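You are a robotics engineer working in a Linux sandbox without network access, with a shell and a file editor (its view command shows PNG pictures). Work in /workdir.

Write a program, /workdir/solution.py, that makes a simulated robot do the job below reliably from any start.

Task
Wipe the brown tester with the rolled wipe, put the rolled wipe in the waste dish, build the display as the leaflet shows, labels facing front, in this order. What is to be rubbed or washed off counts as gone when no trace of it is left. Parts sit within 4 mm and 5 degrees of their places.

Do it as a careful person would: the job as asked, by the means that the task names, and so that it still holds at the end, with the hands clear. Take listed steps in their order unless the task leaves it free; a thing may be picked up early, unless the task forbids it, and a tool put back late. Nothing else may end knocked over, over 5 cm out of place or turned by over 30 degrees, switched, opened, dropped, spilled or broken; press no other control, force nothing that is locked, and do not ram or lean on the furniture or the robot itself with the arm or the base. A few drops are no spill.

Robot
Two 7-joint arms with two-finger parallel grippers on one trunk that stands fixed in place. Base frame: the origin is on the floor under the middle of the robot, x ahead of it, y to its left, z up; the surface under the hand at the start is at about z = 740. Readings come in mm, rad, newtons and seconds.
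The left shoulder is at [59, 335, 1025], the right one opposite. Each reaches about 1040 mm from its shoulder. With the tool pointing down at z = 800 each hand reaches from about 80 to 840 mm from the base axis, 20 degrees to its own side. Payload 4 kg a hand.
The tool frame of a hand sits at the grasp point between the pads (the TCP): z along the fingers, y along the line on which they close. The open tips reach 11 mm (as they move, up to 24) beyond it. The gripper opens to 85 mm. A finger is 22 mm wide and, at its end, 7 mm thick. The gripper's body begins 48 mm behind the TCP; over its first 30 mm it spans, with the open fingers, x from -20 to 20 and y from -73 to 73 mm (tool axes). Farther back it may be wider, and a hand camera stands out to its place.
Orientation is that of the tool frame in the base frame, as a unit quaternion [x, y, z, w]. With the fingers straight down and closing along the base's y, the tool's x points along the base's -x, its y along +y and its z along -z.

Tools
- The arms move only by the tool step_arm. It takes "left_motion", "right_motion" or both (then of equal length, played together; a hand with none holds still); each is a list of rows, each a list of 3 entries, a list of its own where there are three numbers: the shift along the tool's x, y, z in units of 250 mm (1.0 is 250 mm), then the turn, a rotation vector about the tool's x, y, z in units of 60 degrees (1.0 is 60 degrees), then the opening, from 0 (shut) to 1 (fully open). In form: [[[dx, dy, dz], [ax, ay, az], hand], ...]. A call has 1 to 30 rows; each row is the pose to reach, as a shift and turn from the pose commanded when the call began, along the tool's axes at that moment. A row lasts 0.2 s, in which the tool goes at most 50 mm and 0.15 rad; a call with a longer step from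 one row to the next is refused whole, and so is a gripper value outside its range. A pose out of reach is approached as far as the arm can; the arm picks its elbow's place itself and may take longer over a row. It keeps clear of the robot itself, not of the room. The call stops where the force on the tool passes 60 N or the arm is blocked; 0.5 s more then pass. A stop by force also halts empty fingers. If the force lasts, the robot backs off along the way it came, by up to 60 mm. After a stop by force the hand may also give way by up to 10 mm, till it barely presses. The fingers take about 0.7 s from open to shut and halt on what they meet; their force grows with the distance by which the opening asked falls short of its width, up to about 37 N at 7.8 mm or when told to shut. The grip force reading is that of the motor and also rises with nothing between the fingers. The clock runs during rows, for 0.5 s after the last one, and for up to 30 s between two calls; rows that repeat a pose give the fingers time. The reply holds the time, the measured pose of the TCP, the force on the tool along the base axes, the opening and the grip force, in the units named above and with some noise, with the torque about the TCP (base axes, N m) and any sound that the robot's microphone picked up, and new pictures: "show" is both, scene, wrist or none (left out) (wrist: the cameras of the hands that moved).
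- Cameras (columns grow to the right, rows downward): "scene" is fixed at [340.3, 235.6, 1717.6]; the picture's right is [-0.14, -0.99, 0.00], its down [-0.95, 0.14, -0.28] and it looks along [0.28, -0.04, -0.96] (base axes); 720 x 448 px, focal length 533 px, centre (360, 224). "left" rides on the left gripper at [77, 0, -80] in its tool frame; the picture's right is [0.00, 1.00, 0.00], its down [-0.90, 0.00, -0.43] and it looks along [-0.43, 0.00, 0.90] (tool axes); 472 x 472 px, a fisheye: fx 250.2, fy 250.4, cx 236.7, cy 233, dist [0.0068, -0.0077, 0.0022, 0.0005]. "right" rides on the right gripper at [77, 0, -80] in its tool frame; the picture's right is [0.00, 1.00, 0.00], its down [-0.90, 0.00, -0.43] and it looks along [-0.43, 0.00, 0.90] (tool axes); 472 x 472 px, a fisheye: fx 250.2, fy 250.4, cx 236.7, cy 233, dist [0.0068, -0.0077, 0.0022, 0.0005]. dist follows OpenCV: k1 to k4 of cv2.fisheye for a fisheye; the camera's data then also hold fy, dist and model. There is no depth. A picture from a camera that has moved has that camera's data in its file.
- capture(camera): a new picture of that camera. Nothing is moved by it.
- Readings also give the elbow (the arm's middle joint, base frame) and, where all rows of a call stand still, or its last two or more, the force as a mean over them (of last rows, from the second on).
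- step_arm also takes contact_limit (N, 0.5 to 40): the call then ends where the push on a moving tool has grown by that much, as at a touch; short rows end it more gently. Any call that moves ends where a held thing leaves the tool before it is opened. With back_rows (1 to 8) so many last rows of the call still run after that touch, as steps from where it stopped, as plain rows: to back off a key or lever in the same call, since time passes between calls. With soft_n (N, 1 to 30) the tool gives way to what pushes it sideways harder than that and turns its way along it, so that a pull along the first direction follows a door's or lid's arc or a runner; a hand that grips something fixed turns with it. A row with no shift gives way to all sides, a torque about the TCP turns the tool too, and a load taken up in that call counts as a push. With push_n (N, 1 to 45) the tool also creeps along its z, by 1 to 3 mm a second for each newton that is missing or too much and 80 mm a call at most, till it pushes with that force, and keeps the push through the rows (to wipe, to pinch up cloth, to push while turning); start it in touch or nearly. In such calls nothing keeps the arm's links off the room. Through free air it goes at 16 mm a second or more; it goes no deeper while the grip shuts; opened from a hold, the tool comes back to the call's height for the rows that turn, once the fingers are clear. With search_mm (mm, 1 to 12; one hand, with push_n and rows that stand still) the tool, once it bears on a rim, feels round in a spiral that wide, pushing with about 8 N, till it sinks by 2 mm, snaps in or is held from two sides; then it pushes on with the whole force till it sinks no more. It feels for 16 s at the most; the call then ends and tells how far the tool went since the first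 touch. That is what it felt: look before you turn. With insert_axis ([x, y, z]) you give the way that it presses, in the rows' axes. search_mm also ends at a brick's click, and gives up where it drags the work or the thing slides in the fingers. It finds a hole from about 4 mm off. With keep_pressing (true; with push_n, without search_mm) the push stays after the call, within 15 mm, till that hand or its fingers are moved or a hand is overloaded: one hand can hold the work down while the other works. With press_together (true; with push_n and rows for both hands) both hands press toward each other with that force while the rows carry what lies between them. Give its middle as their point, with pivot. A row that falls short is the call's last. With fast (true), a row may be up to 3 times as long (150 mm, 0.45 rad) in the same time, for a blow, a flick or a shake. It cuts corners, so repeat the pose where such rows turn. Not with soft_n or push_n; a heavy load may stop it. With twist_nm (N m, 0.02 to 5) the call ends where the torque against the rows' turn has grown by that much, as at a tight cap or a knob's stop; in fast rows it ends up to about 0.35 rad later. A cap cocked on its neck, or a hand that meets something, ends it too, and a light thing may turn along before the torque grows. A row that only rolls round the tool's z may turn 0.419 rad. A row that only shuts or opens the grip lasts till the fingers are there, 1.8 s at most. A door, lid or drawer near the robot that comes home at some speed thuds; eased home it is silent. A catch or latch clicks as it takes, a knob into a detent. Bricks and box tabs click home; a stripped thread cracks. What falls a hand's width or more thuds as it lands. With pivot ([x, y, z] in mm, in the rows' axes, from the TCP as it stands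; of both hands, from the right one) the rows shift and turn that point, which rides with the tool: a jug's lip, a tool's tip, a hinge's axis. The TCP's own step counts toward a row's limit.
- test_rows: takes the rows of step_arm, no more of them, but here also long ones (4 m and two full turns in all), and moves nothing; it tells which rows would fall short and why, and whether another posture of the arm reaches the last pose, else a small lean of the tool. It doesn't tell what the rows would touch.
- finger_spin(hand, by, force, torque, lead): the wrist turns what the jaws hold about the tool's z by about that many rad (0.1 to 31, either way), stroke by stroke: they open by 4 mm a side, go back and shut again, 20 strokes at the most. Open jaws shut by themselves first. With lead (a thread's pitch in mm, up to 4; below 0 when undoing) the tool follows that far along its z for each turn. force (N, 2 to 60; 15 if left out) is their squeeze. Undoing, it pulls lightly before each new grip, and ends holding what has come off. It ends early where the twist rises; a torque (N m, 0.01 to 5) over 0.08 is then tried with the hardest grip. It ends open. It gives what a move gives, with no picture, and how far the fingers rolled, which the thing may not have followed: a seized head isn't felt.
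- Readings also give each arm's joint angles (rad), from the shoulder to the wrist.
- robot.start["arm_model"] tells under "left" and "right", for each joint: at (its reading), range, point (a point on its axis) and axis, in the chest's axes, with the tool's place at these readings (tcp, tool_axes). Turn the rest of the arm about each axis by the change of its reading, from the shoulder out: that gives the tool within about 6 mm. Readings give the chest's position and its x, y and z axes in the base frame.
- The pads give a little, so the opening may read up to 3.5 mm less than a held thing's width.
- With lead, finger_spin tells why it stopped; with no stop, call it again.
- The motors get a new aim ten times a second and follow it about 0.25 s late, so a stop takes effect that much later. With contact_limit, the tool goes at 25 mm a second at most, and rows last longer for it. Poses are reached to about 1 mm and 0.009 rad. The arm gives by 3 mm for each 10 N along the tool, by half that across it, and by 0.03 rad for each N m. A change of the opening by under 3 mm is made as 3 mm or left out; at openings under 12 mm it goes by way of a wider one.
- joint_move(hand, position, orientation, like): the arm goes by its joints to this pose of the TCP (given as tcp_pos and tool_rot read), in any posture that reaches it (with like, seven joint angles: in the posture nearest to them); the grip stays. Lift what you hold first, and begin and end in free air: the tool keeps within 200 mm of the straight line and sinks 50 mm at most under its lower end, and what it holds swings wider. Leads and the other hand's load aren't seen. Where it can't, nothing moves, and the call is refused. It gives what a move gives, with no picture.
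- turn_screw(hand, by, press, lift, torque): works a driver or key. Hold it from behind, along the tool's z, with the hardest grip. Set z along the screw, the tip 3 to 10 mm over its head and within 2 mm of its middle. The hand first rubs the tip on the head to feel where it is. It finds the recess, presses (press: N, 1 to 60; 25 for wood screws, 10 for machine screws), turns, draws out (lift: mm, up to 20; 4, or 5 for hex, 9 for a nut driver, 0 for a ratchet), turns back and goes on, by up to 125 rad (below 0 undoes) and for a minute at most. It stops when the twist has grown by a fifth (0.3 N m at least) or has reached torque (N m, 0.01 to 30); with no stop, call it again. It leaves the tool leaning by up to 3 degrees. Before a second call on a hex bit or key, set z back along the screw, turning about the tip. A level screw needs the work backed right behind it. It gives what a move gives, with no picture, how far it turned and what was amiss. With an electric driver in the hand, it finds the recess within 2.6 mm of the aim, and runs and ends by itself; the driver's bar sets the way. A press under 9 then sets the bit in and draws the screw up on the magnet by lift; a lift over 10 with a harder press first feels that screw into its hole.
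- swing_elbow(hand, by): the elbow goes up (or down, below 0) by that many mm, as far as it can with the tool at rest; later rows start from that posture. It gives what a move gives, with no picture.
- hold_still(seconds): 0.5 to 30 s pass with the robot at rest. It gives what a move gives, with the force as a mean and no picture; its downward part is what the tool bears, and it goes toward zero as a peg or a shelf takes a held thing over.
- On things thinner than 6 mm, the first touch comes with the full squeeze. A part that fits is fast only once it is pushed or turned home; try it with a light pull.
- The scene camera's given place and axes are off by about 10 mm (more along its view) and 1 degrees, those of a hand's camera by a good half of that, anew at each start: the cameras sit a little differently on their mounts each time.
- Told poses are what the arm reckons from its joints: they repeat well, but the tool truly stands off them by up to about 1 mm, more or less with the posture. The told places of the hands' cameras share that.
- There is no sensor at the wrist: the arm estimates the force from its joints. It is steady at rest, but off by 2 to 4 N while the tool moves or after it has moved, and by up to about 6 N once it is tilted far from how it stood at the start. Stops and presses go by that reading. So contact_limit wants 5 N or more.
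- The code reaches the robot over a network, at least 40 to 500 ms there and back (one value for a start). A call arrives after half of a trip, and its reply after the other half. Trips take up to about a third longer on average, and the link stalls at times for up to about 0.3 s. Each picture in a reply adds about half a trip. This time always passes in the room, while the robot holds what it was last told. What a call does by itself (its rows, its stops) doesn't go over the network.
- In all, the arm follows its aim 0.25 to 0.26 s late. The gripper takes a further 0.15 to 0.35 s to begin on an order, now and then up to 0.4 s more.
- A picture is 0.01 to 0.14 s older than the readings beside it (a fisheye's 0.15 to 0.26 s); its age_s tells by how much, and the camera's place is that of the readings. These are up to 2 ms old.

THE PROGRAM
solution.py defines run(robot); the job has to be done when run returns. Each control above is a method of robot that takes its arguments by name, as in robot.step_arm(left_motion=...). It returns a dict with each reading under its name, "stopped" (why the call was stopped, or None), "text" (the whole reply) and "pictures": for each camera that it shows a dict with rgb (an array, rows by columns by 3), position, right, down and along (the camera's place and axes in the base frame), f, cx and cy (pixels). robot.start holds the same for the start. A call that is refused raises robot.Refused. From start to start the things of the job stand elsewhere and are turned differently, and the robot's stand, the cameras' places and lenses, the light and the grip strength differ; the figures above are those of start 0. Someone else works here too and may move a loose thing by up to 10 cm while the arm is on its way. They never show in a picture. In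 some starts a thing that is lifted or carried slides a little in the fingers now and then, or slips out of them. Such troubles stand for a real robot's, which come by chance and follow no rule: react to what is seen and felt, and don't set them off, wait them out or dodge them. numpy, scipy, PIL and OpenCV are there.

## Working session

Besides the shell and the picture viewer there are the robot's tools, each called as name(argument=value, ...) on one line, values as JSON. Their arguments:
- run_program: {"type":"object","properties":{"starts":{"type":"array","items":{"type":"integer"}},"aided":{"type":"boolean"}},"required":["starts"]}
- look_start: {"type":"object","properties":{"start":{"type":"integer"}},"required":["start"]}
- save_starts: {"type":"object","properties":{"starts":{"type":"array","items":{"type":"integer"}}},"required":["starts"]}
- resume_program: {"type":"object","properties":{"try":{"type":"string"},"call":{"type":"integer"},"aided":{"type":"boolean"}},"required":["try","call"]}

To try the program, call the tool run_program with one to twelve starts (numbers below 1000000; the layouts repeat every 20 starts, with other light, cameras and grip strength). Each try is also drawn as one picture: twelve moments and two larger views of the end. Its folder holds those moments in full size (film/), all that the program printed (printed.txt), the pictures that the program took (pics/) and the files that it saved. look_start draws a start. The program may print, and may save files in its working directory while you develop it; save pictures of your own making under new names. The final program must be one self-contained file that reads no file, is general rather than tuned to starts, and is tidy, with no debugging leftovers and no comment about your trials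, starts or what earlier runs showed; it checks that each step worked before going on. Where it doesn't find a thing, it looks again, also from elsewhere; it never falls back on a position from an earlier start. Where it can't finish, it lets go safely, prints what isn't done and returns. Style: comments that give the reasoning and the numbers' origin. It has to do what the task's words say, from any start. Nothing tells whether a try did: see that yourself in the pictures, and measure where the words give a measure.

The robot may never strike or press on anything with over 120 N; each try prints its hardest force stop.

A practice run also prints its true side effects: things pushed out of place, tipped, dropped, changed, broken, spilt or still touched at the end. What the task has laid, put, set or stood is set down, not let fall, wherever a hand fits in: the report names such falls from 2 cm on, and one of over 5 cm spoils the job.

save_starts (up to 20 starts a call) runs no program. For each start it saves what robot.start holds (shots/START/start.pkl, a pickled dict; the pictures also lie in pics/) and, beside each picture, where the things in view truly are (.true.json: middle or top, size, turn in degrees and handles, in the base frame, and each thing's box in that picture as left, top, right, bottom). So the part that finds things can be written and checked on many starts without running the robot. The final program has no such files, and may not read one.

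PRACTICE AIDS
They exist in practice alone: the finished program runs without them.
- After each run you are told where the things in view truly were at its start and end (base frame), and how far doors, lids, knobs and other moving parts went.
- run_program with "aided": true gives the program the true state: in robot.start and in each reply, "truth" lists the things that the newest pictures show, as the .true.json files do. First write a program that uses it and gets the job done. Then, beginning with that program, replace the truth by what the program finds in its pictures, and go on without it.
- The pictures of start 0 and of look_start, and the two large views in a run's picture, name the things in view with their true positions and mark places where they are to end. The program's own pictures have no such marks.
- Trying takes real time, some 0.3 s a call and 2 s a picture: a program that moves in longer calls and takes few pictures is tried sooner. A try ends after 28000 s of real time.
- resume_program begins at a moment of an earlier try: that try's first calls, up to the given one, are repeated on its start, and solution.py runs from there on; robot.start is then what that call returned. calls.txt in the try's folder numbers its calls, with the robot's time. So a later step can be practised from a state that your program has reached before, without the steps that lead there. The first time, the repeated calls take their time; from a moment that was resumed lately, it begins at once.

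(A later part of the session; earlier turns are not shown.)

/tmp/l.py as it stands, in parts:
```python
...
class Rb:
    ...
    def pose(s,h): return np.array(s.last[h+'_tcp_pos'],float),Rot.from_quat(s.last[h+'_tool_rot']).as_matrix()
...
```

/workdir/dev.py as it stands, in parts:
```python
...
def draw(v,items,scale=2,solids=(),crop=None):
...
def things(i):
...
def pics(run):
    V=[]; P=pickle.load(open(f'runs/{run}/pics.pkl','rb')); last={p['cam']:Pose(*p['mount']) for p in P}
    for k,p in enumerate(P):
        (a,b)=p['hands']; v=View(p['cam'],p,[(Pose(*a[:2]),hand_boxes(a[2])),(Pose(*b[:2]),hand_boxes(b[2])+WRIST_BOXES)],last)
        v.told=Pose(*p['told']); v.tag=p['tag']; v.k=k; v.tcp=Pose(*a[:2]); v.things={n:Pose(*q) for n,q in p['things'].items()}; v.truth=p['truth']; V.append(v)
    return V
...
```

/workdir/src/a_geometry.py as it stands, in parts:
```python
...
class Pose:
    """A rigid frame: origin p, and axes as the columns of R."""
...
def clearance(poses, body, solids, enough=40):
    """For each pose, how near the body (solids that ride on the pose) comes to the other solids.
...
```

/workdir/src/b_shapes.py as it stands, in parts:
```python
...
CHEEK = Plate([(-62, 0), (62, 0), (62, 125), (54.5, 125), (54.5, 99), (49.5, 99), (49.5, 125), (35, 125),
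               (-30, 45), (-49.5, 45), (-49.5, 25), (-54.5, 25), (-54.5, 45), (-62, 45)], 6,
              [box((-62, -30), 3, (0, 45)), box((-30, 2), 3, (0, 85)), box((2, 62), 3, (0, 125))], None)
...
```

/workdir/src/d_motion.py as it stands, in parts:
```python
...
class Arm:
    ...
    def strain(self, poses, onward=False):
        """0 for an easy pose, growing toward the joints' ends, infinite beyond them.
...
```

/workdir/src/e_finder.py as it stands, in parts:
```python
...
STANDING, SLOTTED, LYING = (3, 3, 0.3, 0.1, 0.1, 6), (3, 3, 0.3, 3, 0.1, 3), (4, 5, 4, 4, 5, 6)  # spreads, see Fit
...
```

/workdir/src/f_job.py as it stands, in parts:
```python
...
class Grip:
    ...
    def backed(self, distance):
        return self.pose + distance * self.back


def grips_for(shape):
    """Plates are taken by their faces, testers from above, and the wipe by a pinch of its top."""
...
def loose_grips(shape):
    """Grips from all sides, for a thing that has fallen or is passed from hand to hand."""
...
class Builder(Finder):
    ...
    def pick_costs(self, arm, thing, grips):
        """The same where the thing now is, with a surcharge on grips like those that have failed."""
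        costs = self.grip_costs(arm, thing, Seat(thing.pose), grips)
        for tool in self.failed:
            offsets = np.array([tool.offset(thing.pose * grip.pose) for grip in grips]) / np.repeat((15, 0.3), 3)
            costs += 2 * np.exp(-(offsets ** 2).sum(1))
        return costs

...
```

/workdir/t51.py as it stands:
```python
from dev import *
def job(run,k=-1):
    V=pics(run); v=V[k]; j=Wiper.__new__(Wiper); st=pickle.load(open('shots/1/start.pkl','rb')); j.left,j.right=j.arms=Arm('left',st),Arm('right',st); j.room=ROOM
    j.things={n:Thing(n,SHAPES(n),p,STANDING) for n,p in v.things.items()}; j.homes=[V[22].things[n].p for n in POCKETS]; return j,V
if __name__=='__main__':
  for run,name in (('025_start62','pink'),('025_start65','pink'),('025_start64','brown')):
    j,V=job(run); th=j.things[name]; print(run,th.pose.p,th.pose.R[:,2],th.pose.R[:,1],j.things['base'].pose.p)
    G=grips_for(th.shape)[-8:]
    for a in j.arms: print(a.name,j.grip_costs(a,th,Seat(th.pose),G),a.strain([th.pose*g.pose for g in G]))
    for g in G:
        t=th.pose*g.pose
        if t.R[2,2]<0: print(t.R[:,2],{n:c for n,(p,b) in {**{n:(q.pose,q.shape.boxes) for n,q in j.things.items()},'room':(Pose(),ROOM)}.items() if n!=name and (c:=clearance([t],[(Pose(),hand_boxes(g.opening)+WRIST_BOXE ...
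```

```bash
cd /workdir; cat t77.py; cat t60.py | head -50; cat mkres.py | head -40; ls runs/039_start108; cat dry.py
```

```text
from t60 import *
run,name='038_start52','first cheek'
V=pics(run); TWIN=Pose().turned(turn(unit(np.array([-1.,0,1])),180),np.array([0,0,62.3]))
ims=[]
for ks,reach in (([47,48,49],200),([62,63,64],115),(list(range(62,77)),330)):
    j,_=job(run,ks[0]); th=j.things[name]; th.colours=colours(run,name); vs=[V[k] for k in ks]
    known=[(t.pose,t.shape) for t in j.things.values() if t is not th]; so=j.solids(skip=[th])
    G=fallen_plate(CHEEK,th.colours,known,vs,th.pose.p[:2],reach+20)
    F=sorted([Fit(CHEEK,g,vs,LYING,so) for g in G],key=lambda f:-f.support)
    T=sorted([Fit(CHEEK,f.pose*TWIN,vs,LYING,so) for f in F],key=lambda f:-f.support)
    print(len(G),[(f.pose.p.round(),round(f.pose.tilt),round(f.support,2)) for f in F[:3]],'\n twins',[(f.pose.p.round(),round(f.pose.tilt),round(f.support,2)) for f in T[:3]])
    if len(ks)==3: ims.append(np.hstack([draw(v,[(CHEEK,f.pose)],scale=2,crop=130) for f in (F[0],T[0]) for v in vs[:3]]))
cv2.imwrite('v/a.png',np.vstack(ims))
from t51 import *
def colours(run,name):
    j,V=job(run,18); th=j.things[name]; th.views=V[9:18] if isinstance(th.shape,Plate) else V[:9]
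    c=Thing(None,th.shape,th.pose,STANDING,th.views); del j.things[name]; j.enter(name,[c]); return c.colours
def case(run,name,nth=0):
    V=pics(run); ks=[v.k for v in V if 'look_around' in v.tag and 'find_again' in v.tag]
    groups=[]
    for k in ks:
        if groups and k==groups[-1][-1]+1: groups[-1].append(k)
        else: groups.append([k])
    ks=groups[nth][:3]; j,_=job(run,ks[0]); th=j.things[name]; th.colours=colours(run,name); vs=[V[k] for k in ks]; t=time.time()
    ok=j.relocate(th,vs,115,[th]); f=Fit(th.shape,th.pose,vs,th.spread,j.solids(skip=[th]))
    print(run,name,ok,th.pose.p,'tilt %.0f sup %.2f  %.0fs'%(th.pose.tilt,f.support,time.time()-t))
    return np.hstack([draw(v,[(th.shape,th.pose)],scale=1,crop=110) for v in (vs*3)[:3]])
if __name__=='__main__':
    R=[case(*a) for a in (('024_start64','header'),('025_start61','first cheek'),('025_start66','second cheek'),('025_start62','pink'),('025_start64','orange'),('025_start65','pink'),('026_start72','brown'),('026_start72','orange',2))]
    cv2.imwrite('v/a.png',np.hstack([np.vstack(R[:4]),np.vstack(R[4:])]))
# embeds the states before logged falls, for resume_program
import t60,re
from t51 import *
C={}
for a in sys.argv[1:]:
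    run,name,call=a.split(':'); call=int(call); name=name.replace('_',' '); P=pickle.load(open(f'runs/{run}/pics.pkl','rb')); p=next(p for p in P if p['n']>call)
    t=float([l for l in open(f'runs/{run}/calls.txt') if l.startswith('%d '%call)][0].split()[1])
    bias=[float(x) for x in re.search(r'SURVEY bias \[(.*?)\]',open(f'runs/{run}/log.txt').read()).group(1).split()]
    L=lambda q:[np.round(q[0],3).tolist(),rotation_vector(q[1]).round(5).tolist()]
    C[t]=dict(name=name,bias=bias,things={n:L(q) for n,q in p['things'].items()},mounts={q['cam']:L(q['mount']) for q in P},homes=[P[18]['things'][n][0].tolist() for n in POCKETS],
      colours={n:np.round(t60.colours(run,n),1).tolist() for n in SEATS})
open('src/y_res.txt','w').write('''
_CASES = %r
def _run0(robot):
    c = _CASES[min(_CASES, key=lambda t: abs(t - robot.start["time"]))]; job = Wiper(robot); P = lambda q: Pose(q[0], spin(q[1]))
    job.right.bias += c["bias"]; job.right.aim += job.right.bias; job.right.pose += job.right.bias; job.homes = list(map(np.array, c["homes"]))
    job.mounts.update({h: P(q) for h, q in c["mounts"].items()})
    for n, q in c["things"].items():
        sh = {'base':BASE,'header':HEADER,'rail':RAIL,'dish':DISH,'wipe':WIPE}.get(n) or (CHEEK if 'cheek' in n else TALL if n in TINTS[TALL] else SHORT)
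        job.things[n] = t = Thing(n, sh, P(q), SLOTTED if isinstance(sh, Plate) else STANDING); t.colours = np.array(c["colours"].get(n, 0))
    job.things["base"].least_support = 0
    for a in job.arms: a.opening = min(a.gap, 85)
    try:
        job.insist(job.recover, Moved(job.things[c["name"]])); job.insist(job.install, c["name"]); c["name"] == "pink" and job.insist(job.install, "teal")
    except Trouble as e: print("Stopped", e)
    job.let_go(); print(job.doubts)
'''%C)
calls.txt
film
film.png
log.txt
pics
pics.pkl
printed.txt
solution.py
# dry run of the planning on true layouts: no pictures, ideal arms
import sys
from dev import *
BYS={0:170,1:170,2:20,3:20,4:20,5:220,6:20,7:20,8:20,9:120,10:120,11:70,12:70,13:170,14:20,15:170,16:120,17:20,18:20,19:20}
class Fake:
    class Refused(Exception): pass
    def __init__(s,i):
        s.start=pickle.load(open(f'shots/{i}/start.pkl','rb')); s.st=dict(s.start); s.st['text']=''; s.width={'left':0,'right':0}; s.calls=0; s.caps=0; s.high=0; s.back=0; s.cloth=0; s.touch=None; s.floor=0; s.hs=[]
    def put(s,h,p):
        s.st[h+'_tcp_pos']=p.p; s.st[h+'_tool_rot']=Rotation.from_matrix(p.R).as_quat()
        a=getattr(s.job,h); q=a.postures([p])[0]
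        if abs(q[4])>2 and q[5]<1.6 and h=='right' and s.job.__class__.__mro__[1].__name__=='Wiper': q[4:]=wrap(q[4]+np.pi,2*np.pi),-q[5],wrap(q[6]+np.pi,2*np.pi); s.jump=True
        if s.st[h+'_joint angles'][5]<.4: s.jump=True
        if abs(q[6]-s.st[h+'_joint angles'][6])>2.5 and s.st['time']>12 and not s.jump: print('  !! q7 wrap',h,p.p)
        if (np.abs(q)>JOINT_LIMITS).any() and not s.jump and s.st['time']>12: print('  !! limit',h,p.p,q)
        if a.stretch(p)>FULL_STRETCH+4: print('  !! reach',h,p.p,a.stretch(p))
        s.st[h+'_joint angles']=q; s.st[h+'_elbow']=a.shoulder+UPPER_ARM*a.links([p])[0][0][:,2]
        if a.load and a.load.shape is not WIPE: f=(p*a.hold).p; s.high=max(s.high,f[2]-TABLE); s.hs.append(f[2]-TABLE); s.__dict__.setdefault('xs',[]).append(f[0]); s.back=max(s.back,560-f[0])
    def step_arm(s,**k):
        s.calls+=1; s.caps+='show' in k; s.st['stopped']=None; s.jump=False
        for h in('left','right'):
            m=k.get(h+'_motion')
            if not m: continue
            assert len(m)<=30
            p0=Pose(s.st[h+'_tcp_pos'],Rotation.from_quat(s.st[h+'_tool_rot']).as_matrix()); pp=p0
            for r in m:
                p=p0.nudged(np.r_[np.array(r[0])*250,np.array(r[1])*np.pi/3]); d=pp.offset(p); roll=np.abs(d[:5]).max()<1e-4
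                if np.linalg.norm(d[:3])>50 or np.linalg.norm(d[3:])>(.419 if roll else .15): print('  !! ROW too long',h,d)
                pp=p; s.put(h,p)
            a=getattr(s.job,h)
            if k.get('contact_limit',0)==7: s.put(h,pp+8*unit(p0.p-pp.p)); s.st['stopped']='as was asked'
            if k.get('contact_limit',0)==8 and (pp*a.hold).p[2]<s.floor: s.put(h,pp+(s.floor-(pp*a.hold).p[2])*Z); s.st['stopped']='as was asked'
            s.st[h+'_opening']=max(m[-1][2]*85,s.width[h]); n=len(m)
        dt=n*.2+.7+2*('contact_limit' in k); s.st['time']+=dt; s.cloth+=dt*(getattr(s.job.left.load,'name','')=='wipe')
        return dict(s.st)
    def joint_move(s,hand,position,orientation,like):
        s.jump=True; s.st['stopped']=None
        s.put(hand,Pose(position,Rotation.from_quat(orientation).as_matrix())); s.st['time']+=5; return dict(s.st)
    def swing_elbow(s,hand,by): s.st["stopped"]=None; return dict(s.st)
    def hold_still(s,seconds): s.st['time']+=seconds; s.st['stopped']=None; return dict(s.st)
def setup(i,cls,verbose=True):
    class Dry(cls):
        def refit(s,thing,views,spread=None): return True
        def leaning_cheeks(s):
            cs=[t for t in s.things.values() if t.shape is CHEEK]
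            try: s.look(s.right,None,np.concatenate([c.pose.at(CHEEK.edges[0]) for c in cs]),180,40,300)
            except NoWay: s.log.append('(nocheekview)')
            return []
        def anchored(s,v): return v
        def read_label(s,thing,views): thing.facing+=1
        def grasp(s,arm,thing,grip):
            s.robot.width[arm.name]=grip.width-.5; super().grasp(arm,thing,grip)
        def release(s,arm,*a): s.robot.width[arm.name]=0; super().release(arm,*a)
        def watch(s,spin): return np.ones((100,21,3))
        def gauge(s,arm,views): return arm.load.pose
        def lid_is_clean(s): super().lid_is_clean.__func__; s.hover(CAP_GRIPS); return True
        def side_is_clean(s,*a): return True
        def dish_is_filled(s,b): s.look(s.left,s.things["dish"],s.things["dish"].pose.at(DISH.edges[0]),b,70,230); return True
        def recover(s,t): print('  RECOVER',t); super().recover(t)
        def side_view(s,a,t):
            try: return super().side_view(a,t)
            except NoWay: s.log.append('(noview)'); raise
        def plan(s,thing,seats):
            a,g,d=super().plan(thing,seats); t=np.degrees(np.arccos(-g.pose.R[2,2]))
            if d is None: s.log.append('%s:%s loose'%(thing.name[:3],a.name[0].upper())); return a,g,d
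            s.log.append('%s:%s%d%s%s'%(thing.name[:3],a.name[0].upper(),round(t),'' if d in seats else '>stop','/%.1f'%(s.grip_costs(a,thing,Seat(thing.pose),[g])+s.grip_costs(a,thing,d,[g]))[0])); return a,g,d
        def hand_over(s,g,seats):
            super().hand_over(g,seats); s.log.append('HO>'+s.other(g).name[0].upper())
        def place(s,a,seat):
            s.robot.floor=seat.pose.p[2]; super().place(a,seat)
            if s.robot.high: s.log[-1]+='h%d/%d,x%d'%(s.robot.high,(np.array(s.robot.hs)>60).sum(),min(s.robot.xs)); s.robot.xs=[]; s.robot.high=0; s.robot.hs=[]
    r=Fake(i); j=Dry(r); r.job=j; j.log=[]; T=things(i)
    H=T['header']; H=standing(*H.p,H.yaw)
    j.things['base']=Thing('base',BASE,standing(625,BYS[i],740,-90),STANDING)
    j.things['header']=Thing('header',HEADER,H*Pose((0,4.2,0),turn(X,3.4)),SLOTTED)
    for n,(sh,x,y) in BOARD.items(): j.things[n]=Thing(n,sh,H*Pose((x,y+3.5,0),turn(Z,CHEEK_YAW if sh is CHEEK else 0)),SLOTTED)
    for n in POCKETS: j.things[n]=Thing(n,SHAPES(n),T[n],STANDING)
    j.things['wipe']=Thing('wipe',WIPE,T['wipe'] if cls is not Builder else j.things['dish'].pose+5*Z,STANDING)
    j.room=[*ROOM, box((460, 900), 1000, (0, 900))]
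    for a in j.arms:
        try: j.park(a)
        except NoWay as e: print('  start',e)
    j.sweep(j.right); j.sweep(j.left); j.room=ROOM
    return r,j
CHEEK_YAW=0
if __name__=='__main__':
  for i in map(int,sys.argv[1:]):
    t=time.time(); r,j=setup(i,Builder)
    try:
        for n in SEATS: j.install(n)
    except Trouble as e: print('  TROUBLE',e)
    print(i,' '.join(j.log),'| t %d calls %d pics %d cpu %d'%(r.st['time'],r.calls,r.caps,time.time()-t),j.doubts or '')
```

```bash
cd /workdir; cat src/b_shapes.py; cat src/z_debug.py
```

```text
# ---------------------------------------------------------------------------
# The shapes of the things, measured in calibrated pictures. Each has its
# origin under its middle, z up, its width along x and its front toward -y.
# ---------------------------------------------------------------------------

def along_loop(corners, spacing):
    """Points, tangents and outward normals along an anticlockwise polygon."""
    parts = []
    for a, b in zip(corners, np.roll(corners, -1, 0)):
        count = int(np.linalg.norm(b - a) / spacing + 0.4)
        tangent = unit(b - a)
        parts += [(a + (b - a) * (k + 0.5) / count, tangent, tangent[::-1] * (1, -1)) for k in range(count)]
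    return np.array(parts).transpose(1, 0, 2)


def rim(x, y, z, width, depth, corner=0, hole=False, spacing=5):
    """The straight sides of a level rectangle, less its rounded corners."""
    half = np.array([width, depth]) / 2
    points, tangents, outward = along_loop(half * [(-1, -1), (1, -1), (1, 1), (-1, 1)], spacing)
    straight = np.abs(points * tangents).sum(1) < np.abs(tangents) @ half - corner
    flat = np.stack([points + (x, y), tangents, -outward if hole else outward])[:, straight]
    edges = np.pad(flat, ((0, 0), (0, 0), (0, 1)))
    edges[0, :, 2] = z
    return edges


class Rims:
    """A thing that is known by the rims of its level faces."""

    def __init__(self, rims, boxes, shade, hiders=()):
        self.edges, self.boxes, self.shade, self.hiders = np.concatenate(rims, 1), boxes, shade, hiders

    def outline(self, eye):
        return self.edges

    def level_edges(self):
        return self.edges[0, ::2], self.edges[2, ::2]


class Plate:
    """A flat part, from its outline (x, z) and its thickness.

    A dark part (one with a `shade`) shows best by its silhouette. Bare wood has the
    colour of what lies behind it, and shows by the creases between its faces too.
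    """

    def __init__(self, corners, thickness, boxes, shade):
        self.thickness, self.boxes, self.shade, self.hiders = thickness, boxes, shade, ()
        self.edges = np.insert(along_loop(np.array(corners, float), 4), 1, 0, axis=2)
        # Points all over its face, at least 7 mm from the edge.
        grid = np.mgrid[-120:121:12, :1, 8:125:8].reshape(3, -1).T.astype(float)
        self.face = grid[[cv2.pointPolygonTest(np.float32(corners), (x, z), True) > 7 for x, _, z in grid]]

    def outline(self, eye):
        points, tangents, outward = self.edges
        parts = []
        for face in (Y, -Y):
            edge = points + face * self.thickness / 2
            wide, narrow = (eye - edge) @ face > 0, ((eye - edge) * outward).sum(1) > 0
            shows = wide | narrow if self.shade is None else wide != narrow
            parts.append(np.stack([edge, tangents, outward + face])[:, shows])
        return np.concatenate(parts, 1)

    def level_edges(self):
        top = self.edges[0, self.edges[2, :, 2] > 0.99]
        top = top[(top[:, 2, None] == top[:, 2]).sum(1) > 2][::2]  # not the floors of notches
        sides = np.repeat([Y, -Y], len(top), 0)
        return np.tile(top, (2, 1)) + sides * self.thickness / 2, sides


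class Oval:
    """A bottle: rows of height, half width and half depth of its oval sections."""

    def __init__(self, rows, squareness, boxes, shade=None):
        self.rows, self.power, self.boxes, self.shade, self.hiders = np.array(rows, float), squareness, boxes, shade, ()
        self.height = self.rows[-1, 0]
        levels = np.unique(np.r_[self.rows[:, 0], np.arange(2, self.height, 3)])
        self.skin = self.surface(levels[:, None], np.arange(0, 360, 7.5))
        around = np.roll(self.skin, -1, 1) - np.roll(self.skin, 1, 1)
        self.normals = unit(np.cross(around, np.gradient(self.skin, axis=0)))
        self.normals[0], self.normals[-1] = -Z, Z

    def halves(self, z):
        return [np.interp(z, self.rows[:, 0], self.rows[:, k]) for k in (1, 2)]

    def width(self, z, yaw):
        """At height z, between two fingers that close along y turned by yaw."""
        return 2 * (self.surface(z, np.arange(0, 360, 5)) @ turn(Z, yaw)[:, 1]).max()

    def surface(self, z, degrees):
        (a, b), c, s = self.halves(z), np.cos(np.radians(degrees)), np.sin(np.radians(degrees))
        radius = (np.abs(c) ** self.power + np.abs(s) ** self.power) ** (-1 / self.power)
        return np.stack(np.broadcast_arrays(a * radius * c, b * radius * s, z), -1)

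    def outline(self, eye):
        """The outline runs where the skin turns away from the eye."""
        facing = (unit(eye - self.skin) * self.normals).sum(-1)
        grid = np.concatenate([self.skin, self.normals, facing[..., None]], -1)
        pairs = np.concatenate([np.stack([grid, np.roll(grid, 1, 1)]).reshape(2, -1, 7),
                                np.stack([grid[:-1], grid[1:]]).reshape(2, -1, 7)], 1)
        a, b = pairs[:, pairs[0, :, 6] * pairs[1, :, 6] < 0]
        crossing = a + (b - a) * (a[:, 6] / (a[:, 6] - b[:, 6]))[:, None]
        points, normals = crossing[:, :3], crossing[:, 3:6]
        ahead = points[:, None] + unit(eye - points)[:, None] * np.arange(4, 130, 5)[:, None]
        width, depth = self.halves(ahead[..., 2])
        inside = np.abs(ahead[..., 0] / width) ** self.power + np.abs(ahead[..., 1] / depth) ** self.power < 0.9
        clear = ~(inside & (ahead[..., 2] > 0) & (ahead[..., 2] < self.height)).any(1)
        return np.stack([points, unit(np.cross(normals, eye - points)), normals])[:, clear]

    def level_edges(self):
        ring = self.surface(self.height - 4, np.arange(0, 360, 10))
        return ring, np.cross(np.roll(ring, -1, 0) - np.roll(ring, 1, 0), Z)


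def finger_length(opening):
    """How far the tips reach beyond the TCP; the fingers swing forward as they shut."""
    return 24 - 13 * (opening / 85) ** 2.5


def hand_boxes(opening):
    """The hand's bulk in tool axes."""
    g, tip = opening / 2, finger_length(opening)
    finger = [((g, g + 9), 11, (tip - 12, tip)), ((g, g + 15), 11, (tip - 38, tip - 12)),
              ((g, g + 18), 14, (tip - 45, tip - 33)), ((min(g, 8 + g / 2), g + 32), 20, (-48, tip - 42))]
    return ([box(x, sorted((s * y[0], s * y[1])), z) for y, x, z in finger for s in (1, -1)]
            + [box(20, 64 + g / 4, (-100, -48)), box(40, 42, (-150, -98))])


# Behind the palm: the wrist, the hand camera, the plug opposite to it, and the arm's own camera.
WRIST_BOXES = [box(46, 46, (-350, -150)), box((40, 101), 20, (-130, -79)), box((-58, -28), 20, (-123, -83)),
               box((40, 86), 45, (-182, -132))]

TABLE, TRAY = 740, 748  # the tray and the parts' board are 8 mm thick
DECK, STEP = 21, 46  # heights of the base's deck and of its back row's step
SLOT_X = 108
POCKETS = {"pink": (-64, 24), "teal": (0, 24), "orange": (64, 24), "brown": (-45, -24), "grey": (45, -24)}
RED, GREEN, BLUE = np.eye(3)

# The base's lit wood is redder than the table and than its own shaded hollows.
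BASE = Rims([rim(0, 0, DECK, 248, 144, 5), rim(0, 24, STEP, 196.2, 46, 5)]
            + [rim(s * SLOT_X, 0, DECK, 7.1, 126, 1, True, 4) for s in (1, -1)]
            + [rim(x, y, *((STEP, 55.6, 38.5) if y > 0 else (DECK, 64.2, 40.3)), 6, True)
               for x, y in POCKETS.values()],
            [box(124, 72, (0, DECK)), box(98, (1, 47), (0, STEP))], RED,
            hiders=[box(97.5, (1.5, 46.5), (0, STEP - 0.5))])

TALL = Oval([(0, 22, 14.2), (4, 24.1, 15.8), (20, 24.9, 16.3), (75, 25, 16), (88, 23.5, 15.8), (100, 20.3, 13.6),
             (110, 16.9, 11.7), (118, 15.4, 9.8), (134, 14.4, 9.6), (141, 14.1, 9.8), (144, 12.5, 8.5)], 2.75,
            [box(25, 16.5, (0, 100)), box(20, 13.5, (100, 116)), box(15, 11, (116, 144))])
SHORT = Oval([(0, 26.6, 15.6), (4, 28.5, 16.6), (20, 28.8, 16.9), (35, 27.7, 16.4), (50, 26.4, 15.3), (63, 25, 15.1),
              (75, 26.2, 15.5), (85, 27, 16.3), (100, 27.4, 15.4), (108, 25.9, 15.1), (113, 21.4, 13),
              (116, 11.6, 6.7)], 2.65, [box(29, 17, (0, 116))])
CHEEK = Plate([(-62, 0), (62, 0), (62, 125), (54.5, 125), (54.5, 99), (49.5, 99), (49.5, 125), (35, 125),
               (-30, 45), (-49.5, 45), (-49.5, 25), (-54.5, 25), (-54.5, 45), (-62, 45)], 6,
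              [box((-62, -30), 3, (0, 45)), box((-30, 2), 3, (0, 85)), box((2, 62), 3, (0, 125))], None)
TWIN = Pose().turned(turn(unit(Z - X), 180), 62.3 * Z)  # flipped about this diagonal, a cheek looks nearly the same
HEADER = Plate([(-122, 0), (122, 0), (122, 115), (-122, 115)], 4, [box(122, 2, (0, 115))], -RED)
RAIL = Plate([(-122, 0), (122, 0), (122, 32), (-122, 32)], 4, [box(122, 2, (0, 32))], -RED)
DISH = Rims([rim(0, 0, 26.5, 159, 68.5, 12)], [box(80, 35, (0, 28))], None)
WIPE = Rims([rim(0, 0, 10, 105, 25, 0, spacing=3)], [box(53, 14, (-35, 20))], BLUE)  # lifted, its ends hang down


class Seat:
    """Where a thing is to stand.

    `rims` are the heights over that place at which it can catch on the way in,
    and `hover` is where it is held while its place in the fingers is measured.
    """

    def __init__(self, pose, rims=(0,), hover=(0, 0, 20)):
        self.pose, self.rims, self.hover = pose, rims, np.array(hover)

    def on(self, frame):
        return Seat(frame * self.pose, self.rims, frame.R @ self.hover)


# The leaflet's steps, in the base's axes. Header and rail first enter the cheeks' notches, and then
# their own notches take the cheeks. Parts hover clear of what is built before them: the cheeks over
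# the step, the back row before its neighbours, the front row over the rail.
SEATS = {"first cheek": Seat(standing(SLOT_X, 0, 9.3, 90), (12,), (0, 0, 40)),
         "second cheek": Seat(standing(-SLOT_X, 0, 9.3, 90), (12,), (0, 0, 40)),
         "header": Seat(standing(0, 52, 98.5, 0), (27, 10), (0, 0, 55)),
         "rail": Seat(standing(0, -52, 26, 0), (21, 8), (0, 0, 48)),
         **{name: Seat(standing(x, y, STEP - 7, 0), (7,), (0, -45, 24)) for name, (x, y) in POCKETS.items() if y > 0},
         **{name: Seat(standing(x, y, DECK - 7, 0), (7,), (0, 0, 48)) for name, (x, y) in POCKETS.items() if y < 0}}


# ---- development only ----
import pickle, sys, traceback
_LOG, _PICS, _S = open("log.txt", "w"), [], {"t": 0, "n": 0, "truth": {}, "job": None, "snd": set()}
np.set_printoptions(precision=1, suppress=True, linewidth=200)
def _log(*a): print("%6.1f #%d" % (_S["t"], _S["n"]), *a, file=_LOG, flush=True)
def _stack(): return [f.name for f in traceback.extract_stack()[:-2] if "solution" in f.filename and not f.name.startswith("_") and f.name != "run"]
def _pp(p): return "(%.1f %.1f %.1f y%.1f t%.1f)" % (*p.p, p.yaw, p.tilt)
def _d(a, b): return a.offset(b) * np.array([1, 1, 1, 57.3, 57.3, 57.3])
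_call0 = Mover.call
def _call(self, control, **k):
    _S["job"] = self; _S["n"] += 1
    try: r = _call0(self, control, **k)
    except Dropped as e:
        _log("DROPPED", e.thing.name, "/".join(_stack()[-4:]), [a.pose.p for a in self.arms]); raise
    except self.robot.Refused as e:
        _S["n"] -= 1; _log("REFUSED", control, e); raise
    _S["t"] = r["time"]
    odd = [l for l in r["text"].split("\n") if not l.startswith(("time", "left_", "right_", "chest", "left joints", "right joints", "picture", "truth")) and l.strip()]
    if "show" not in k:
        hs = [a for a in self.arms if f"{a.name}_motion" in k or k.get("hand") == a.name]
        _log(" ", "/".join(_stack()[-3:-1]), control if control != "step_arm" else "", {q: v for q, v in k.items() if "motion" not in q and control == "step_arm"} or "",
             *["%s%d %s o%.1f F%s q%s" % (a.name[0].upper(), len(k.get(f"{a.name}_motion", [])), a.pose.p, a.gap, a.force, a.joints) for a in hs], " | ".join(o[:260] for o in odd))
    tr = r.get("truth"); tr = tr.get("things", []) if isinstance(tr, dict) else tr or []
    _S["last_truth"] = tr
    for t in tr:
        if "centre" in t and "lid" not in t["name"] and "board" not in t["name"] and "cheek" not in t["name"]:
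            old = _S["truth"].get(t["name"]); _S["truth"][t["name"]] = t
            if old and np.linalg.norm(np.subtract(old["centre"], t["centre"])) > 2.5 or old and abs(wrap(old.get("yaw", 0) - t.get("yaw", 0))) > 4:
                _log("    TRUTH", t["name"], old["centre"], old.get("yaw"), "->", t["centre"], t.get("yaw"), "tilt", t.get("tilt"))
    return r
Mover.call = _call
_snap0 = Finder.snap
def _snap(self, arm):
    v = _snap0(self, arm); st = _stack()
    _PICS.append(dict(v.lens, cam=arm.name, tag="/".join(st), t=_S["t"], n=_S["n"], told=(v.told.p, v.told.R), mount=(self.mounts[arm.name].p, self.mounts[arm.name].R),
                      hands=[(a.pose.p, a.pose.R, float(a.gap)) for a in (arm, self.other(arm))], things={n: (t.pose.p, t.pose.R) for n, t in self.things.items()}, truth=_S["last_truth"]))
    v.k = len(_PICS) - 1; _log("  pic", v.k, arm.name); return v
Finder.snap = _snap
_fit0 = Fit.__init__
def _fit(self, shape, guess, views, *a, **k):
    _fit0(self, shape, guess, views, *a, **k); st = _stack()
    if st[-1] not in ("calibrate", "<listcomp>", "<genexpr>", "seek") and st[-1] != "gauge" and (st[-1] != "confirmed" or self.support > .36):
        nm = [n for n, v in globals().items() if v is shape]
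        _log("  FIT", "/".join(st[-2:]), nm[0] if nm else "?", [v.k for v in views], "sup %.2f n %d" % (self.support, self.count), _pp(self.pose), "d", _d(guess, self.pose))
Fit.__init__ = _fit
def _sup(s, a, v, r):
    f = Fit.__new__(Fit); _fit0(f, a.load.shape, r, v, (.1,) * 6, s.solids(skip=[a.load]), (1,)); return f.support
def _trace(cls, name, show):
    f = getattr(cls, name)
    def _g(self, *a, **k):
        try: r = f(self, *a, **k)
        except Exception as e:
            _log("EXC in", name, type(e).__name__, e); raise
        s = show(self, r, *a, **k)
        if s: _log(name.upper(), s)
        return r
    setattr(cls, name, _g)
_trace(Finder, "survey", lambda s, r: "bias %s " % s.right.bias + " ".join(n + _pp(t.pose) for n, t in s.things.items()))
_trace(Finder, "seek", lambda s, r, *a, **k: " ".join(_pp(t.pose) for t in r) or "nothing")
_trace(Finder, "find_again", lambda s, r, t: t.name + _pp(t.pose))
_trace(Finder, "read_label", lambda s, r, t, v: "%s %.2f yaw %.0f" % (t.name, t.facing, t.pose.yaw))
_trace(Builder, "plan", lambda s, r, t, g, *a, **k: "%s %s tilt %.0f width %.0f -> %s" % (t.name, r[0].name, 180 - r[1].pose.tilt, r[1].width, _pp(r[2].pose) if r[2] else "hand-over %s" % r[1].pose.p))
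_trace(Builder, "gauge", lambda s, r, a, v: _PICS[v[0].k].update(fit=(r.p, r.R)) or "%s pic %d sup %.2f slide %s" % (a.load.name, v[0].k, _sup(s, a, v, r), _d(a.grip.pose, r.inverse() * a.pose)))
_trace(Builder, "leaning_cheeks", lambda s, r: " ".join(_pp(t.pose) for t in s.things.values() if t.shape is CHEEK))
_trace(Builder, "is_seated", lambda s, r, t, *_: (not r or _ != (10, 10)) and "INSPECT %s %s off %s" % (t.name, r, _d(s.things["base"].pose * SEATS[t.name].pose, t.pose)))
_trace(Builder, "install", lambda s, r, n, *a: n + " done")
_trace(Wiper, "touch", lambda s, r, *a: "depth %.1f" % r)
for _n in ("lid_is_clean", "side_is_clean", "dish_is_filled"): _trace(Wiper, _n, lambda s, r, *a: "CHECK %s" % r)
_trace(Finder, "relocate", lambda s, r, t, v, reach, *a: "%s %s %s %s" % (t.name, reach, r, _pp(t.pose)))
_trace(Wiper, "stand_at_station", lambda s, r: _pp(s.station.upright))
_trace(Builder, "hand_over", lambda s, r, g, *a: "%s to %s at %s" % (s.other(g).load.name, s.other(g).name, s.other(g).grip.pose.p))
for _n in ("unwind", "drag", "wipe_lid", "wipe_sides", "discard_wipe", "put_aside", "review", "recover"): _trace(Wiper, _n, lambda *a, **k: "done")
_run0 = run
def run(robot):
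    try: _run0(robot)
    except Exception:
        traceback.print_exc(file=_LOG); print(traceback.format_exc()[-90:])
    finally:
        _log("END"); pickle.dump(_PICS, open("pics.pkl", "wb"))
```

```bash
cd /workdir; cat t51.py; cat > t78.py <<'E'
from t60 import *
run='039_start108'; V=pics(run)
for v in V[18:30]: print(v.k,v.tag)
j,_=job(run,24); th=j.things['first cheek']; th.spread=LYING
print({n:(t.pose.p.round(),round(t.pose.yaw),round(t.pose.tilt)) for n,t in j.things.items()})
print(th.pose.R.round(2))
loose=loose_grips(CHEEK); print(len(loose))
for arm in j.arms:
    for g in loose:
        tool=th.pose*g.pose
        st=arm.strain([tool])[0]
        if tool.R[2,2]<-0.0 and np.isfinite(st):
            gaps={n:round(float(clearance([tool,th.pose*g.backed(25)],[(Pose(),g.boxes)],[(t.pose,t.shape.boxes)],14).min()),1) for n,t in j.things.items() if t is not th}
            gaps['room']=round(float(clearance([tool],[(Pose(),g.boxes)],[(Pose(),j.room)],14).min()),1)
            if min(gaps.values())>-6: print(arm.name,g.pose.p.round(),round(tool.R[2,2],2),round(st,1),{k:v for k,v in gaps.items() if v<13})
s=j.things['second cheek']; print([j.pick_costs(a,s,grips_for(CHEEK)).round(1) for a in j.arms])
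cv2.imwrite('v/a.png',np.hstack([draw(v,[(CHEEK,th.pose),(CHEEK,s.pose)],scale=2,crop=110) for v in V[20:23]]))
E
python3 t78.py
```

```text
from dev import *
def job(run,k=-1):
    V=pics(run); v=V[k]; j=Wiper.__new__(Wiper); st=pickle.load(open('shots/1/start.pkl','rb')); j.left,j.right=j.arms=Arm('left',st),Arm('right',st); j.room=ROOM
    j.things={n:Thing(n,SHAPES(n),p,STANDING) for n,p in v.things.items()}; j.homes=[V[22].things[n].p for n in POCKETS]; return j,V
if __name__=='__main__':
  for run,name in (('025_start62','pink'),('025_start65','pink'),('025_start64','brown')):
    j,V=job(run); th=j.things[name]; print(run,th.pose.p,th.pose.R[:,2],th.pose.R[:,1],j.things['base'].pose.p)
    G=grips_for(th.shape)[-8:]
    for a in j.arms: print(a.name,j.grip_costs(a,th,Seat(th.pose),G),a.strain([th.pose*g.pose for g in G]))
    for g in G:
        t=th.pose*g.pose
        if t.R[2,2]<0: print(t.R[:,2],{n:c for n,(p,b) in {**{n:(q.pose,q.shape.boxes) for n,q in j.things.items()},'room':(Pose(),ROOM)}.items() if n!=name and (c:=clearance([t],[(Pose(),hand_boxes(g.opening)+WRIST_BOXES)],[(p,b)])[0].round(1))<15})
18 insist/install/carry/pick/grasp/sighted
19 insist/install/carry/pick/grasp/sighted
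20 insist/recover/find_again/look_around/look
21 insist/recover/find_again/look_around/look
22 insist/recover/find_again/look_around/look
23 insist/recover/find_again/look_around/look
24 insist/recover/find_again/look_around/look
25 insist/recover/find_again/look_around/look
26 insist/recover/find_again/look_around/look
27 insist/recover/find_again/look_around/look
28 insist/recover/find_again/look_around/look
29 insist/recover/find_again/look_around/look
{'base': (array([624.,  20., 740.]), -90, 0), 'header': (array([728., 334., 748.]), -86, 6), 'first cheek': (array([692., 380., 748.]), -61, 32), 'second cheek': (array([633., 282., 748.]), -86, 0), 'rail': (array([583., 323., 748.]), -86, 1), 'dish': (array([531., 290., 748.]), -85, 0), 'pink': (array([ 736., -344.,  748.]), -164, 0), 'teal': (array([ 723., -171.,  748.]), -137, 0), 'orange': (array([ 696., -260.,  748.]), -76, 0), 'brown': (array([ 559., -196.,  748.]), -113, 0), 'grey': (array([ 626., -349.,  748.]), -74, 0), 'wipe': (array([ 531., -334.,  748.]), -84, 0)}
[[ 0.49  0.74 -0.46]
 [-0.87  0.42 -0.25]
 [ 0.    0.53  0.85]]
170
left [-24.   0.  52.] -0.85 0.0 {'second cheek': -2.8}
left [-24.   0.  52.] -0.85 0.5 {'second cheek': 3.2}
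left [-6.  0. 74.] -0.74 0.7 {'second cheek': 11.4}
left [-6.  0. 74.] -0.74 0.7 {'second cheek': 11.4}
left [-10.   0.  70.] -0.42 0.0 {'second cheek': 11.4, 'rail': -1.1}
left [12.  0. 92.] -0.85 0.0 {'second cheek': -3.7}
left [ 6.  0. 90.] -0.74 0.6 {'second cheek': 11.4}
left [ 6.  0. 90.] -0.74 0.6 {'second cheek': 11.4}
left [ 2.  0. 86.] -0.42 0.0 {'second cheek': 11.4, 'rail': 12.5}
left [18.  0. 90.] -0.74 0.5 {'second cheek': 2.2}
left [18.  0. 90.] -0.74 0.5 {'second cheek': 2.2}
left [14.  0. 86.] -0.42 0.0 {'second cheek': 8.8, 'rail': 12.6}
left [ 36.   0. 116.] -0.85 0.0 {'second cheek': 1.4}
left [ 30.   0. 114.] -0.74 0.4 {'second cheek': 1.8}
left [ 30.   0. 114.] -0.74 0.4 {'second cheek': 1.8}
left [ 26.   0. 110.] -0.42 0.5 {'second cheek': 1.8}
left [ 26.   0. 110.] -0.42 0.1 {'second cheek': 1.8}Traceback (most recent call last):
  File "/workdir/t78.py", line 16, in <module>
    s=j.things['second cheek']; print([j.pick_costs(a,s,grips_for(CHEEK)).round(1) for a in j.arms])
                                       ~~~~~~~~~~~~^^^^^^^^^^^^^^^^^^^^^^
  File "<string>", line 1587, in pick_costs
AttributeError: 'Wiper' object has no attribute 'failed'
```

```bash
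cd /workdir; sed -i "s/th.spread=LYING/th.spread=LYING; th.pose=Pose((667.1,336.3,748.5),th.pose.R); j.failed=[]/; s/>-6: print/>-4: print/" t78.py; python3 t78.py | tail -n +14
```

```text
[[ 0.49  0.74 -0.46]
 [-0.87  0.42 -0.25]
 [ 0.    0.53  0.85]]
170
[array([inf, inf, inf, inf, inf, inf, inf, inf, inf, inf, inf, inf, inf, inf]), array([inf, inf, inf, inf, inf, inf, inf, inf, inf, inf, inf, inf, inf, inf])]
```

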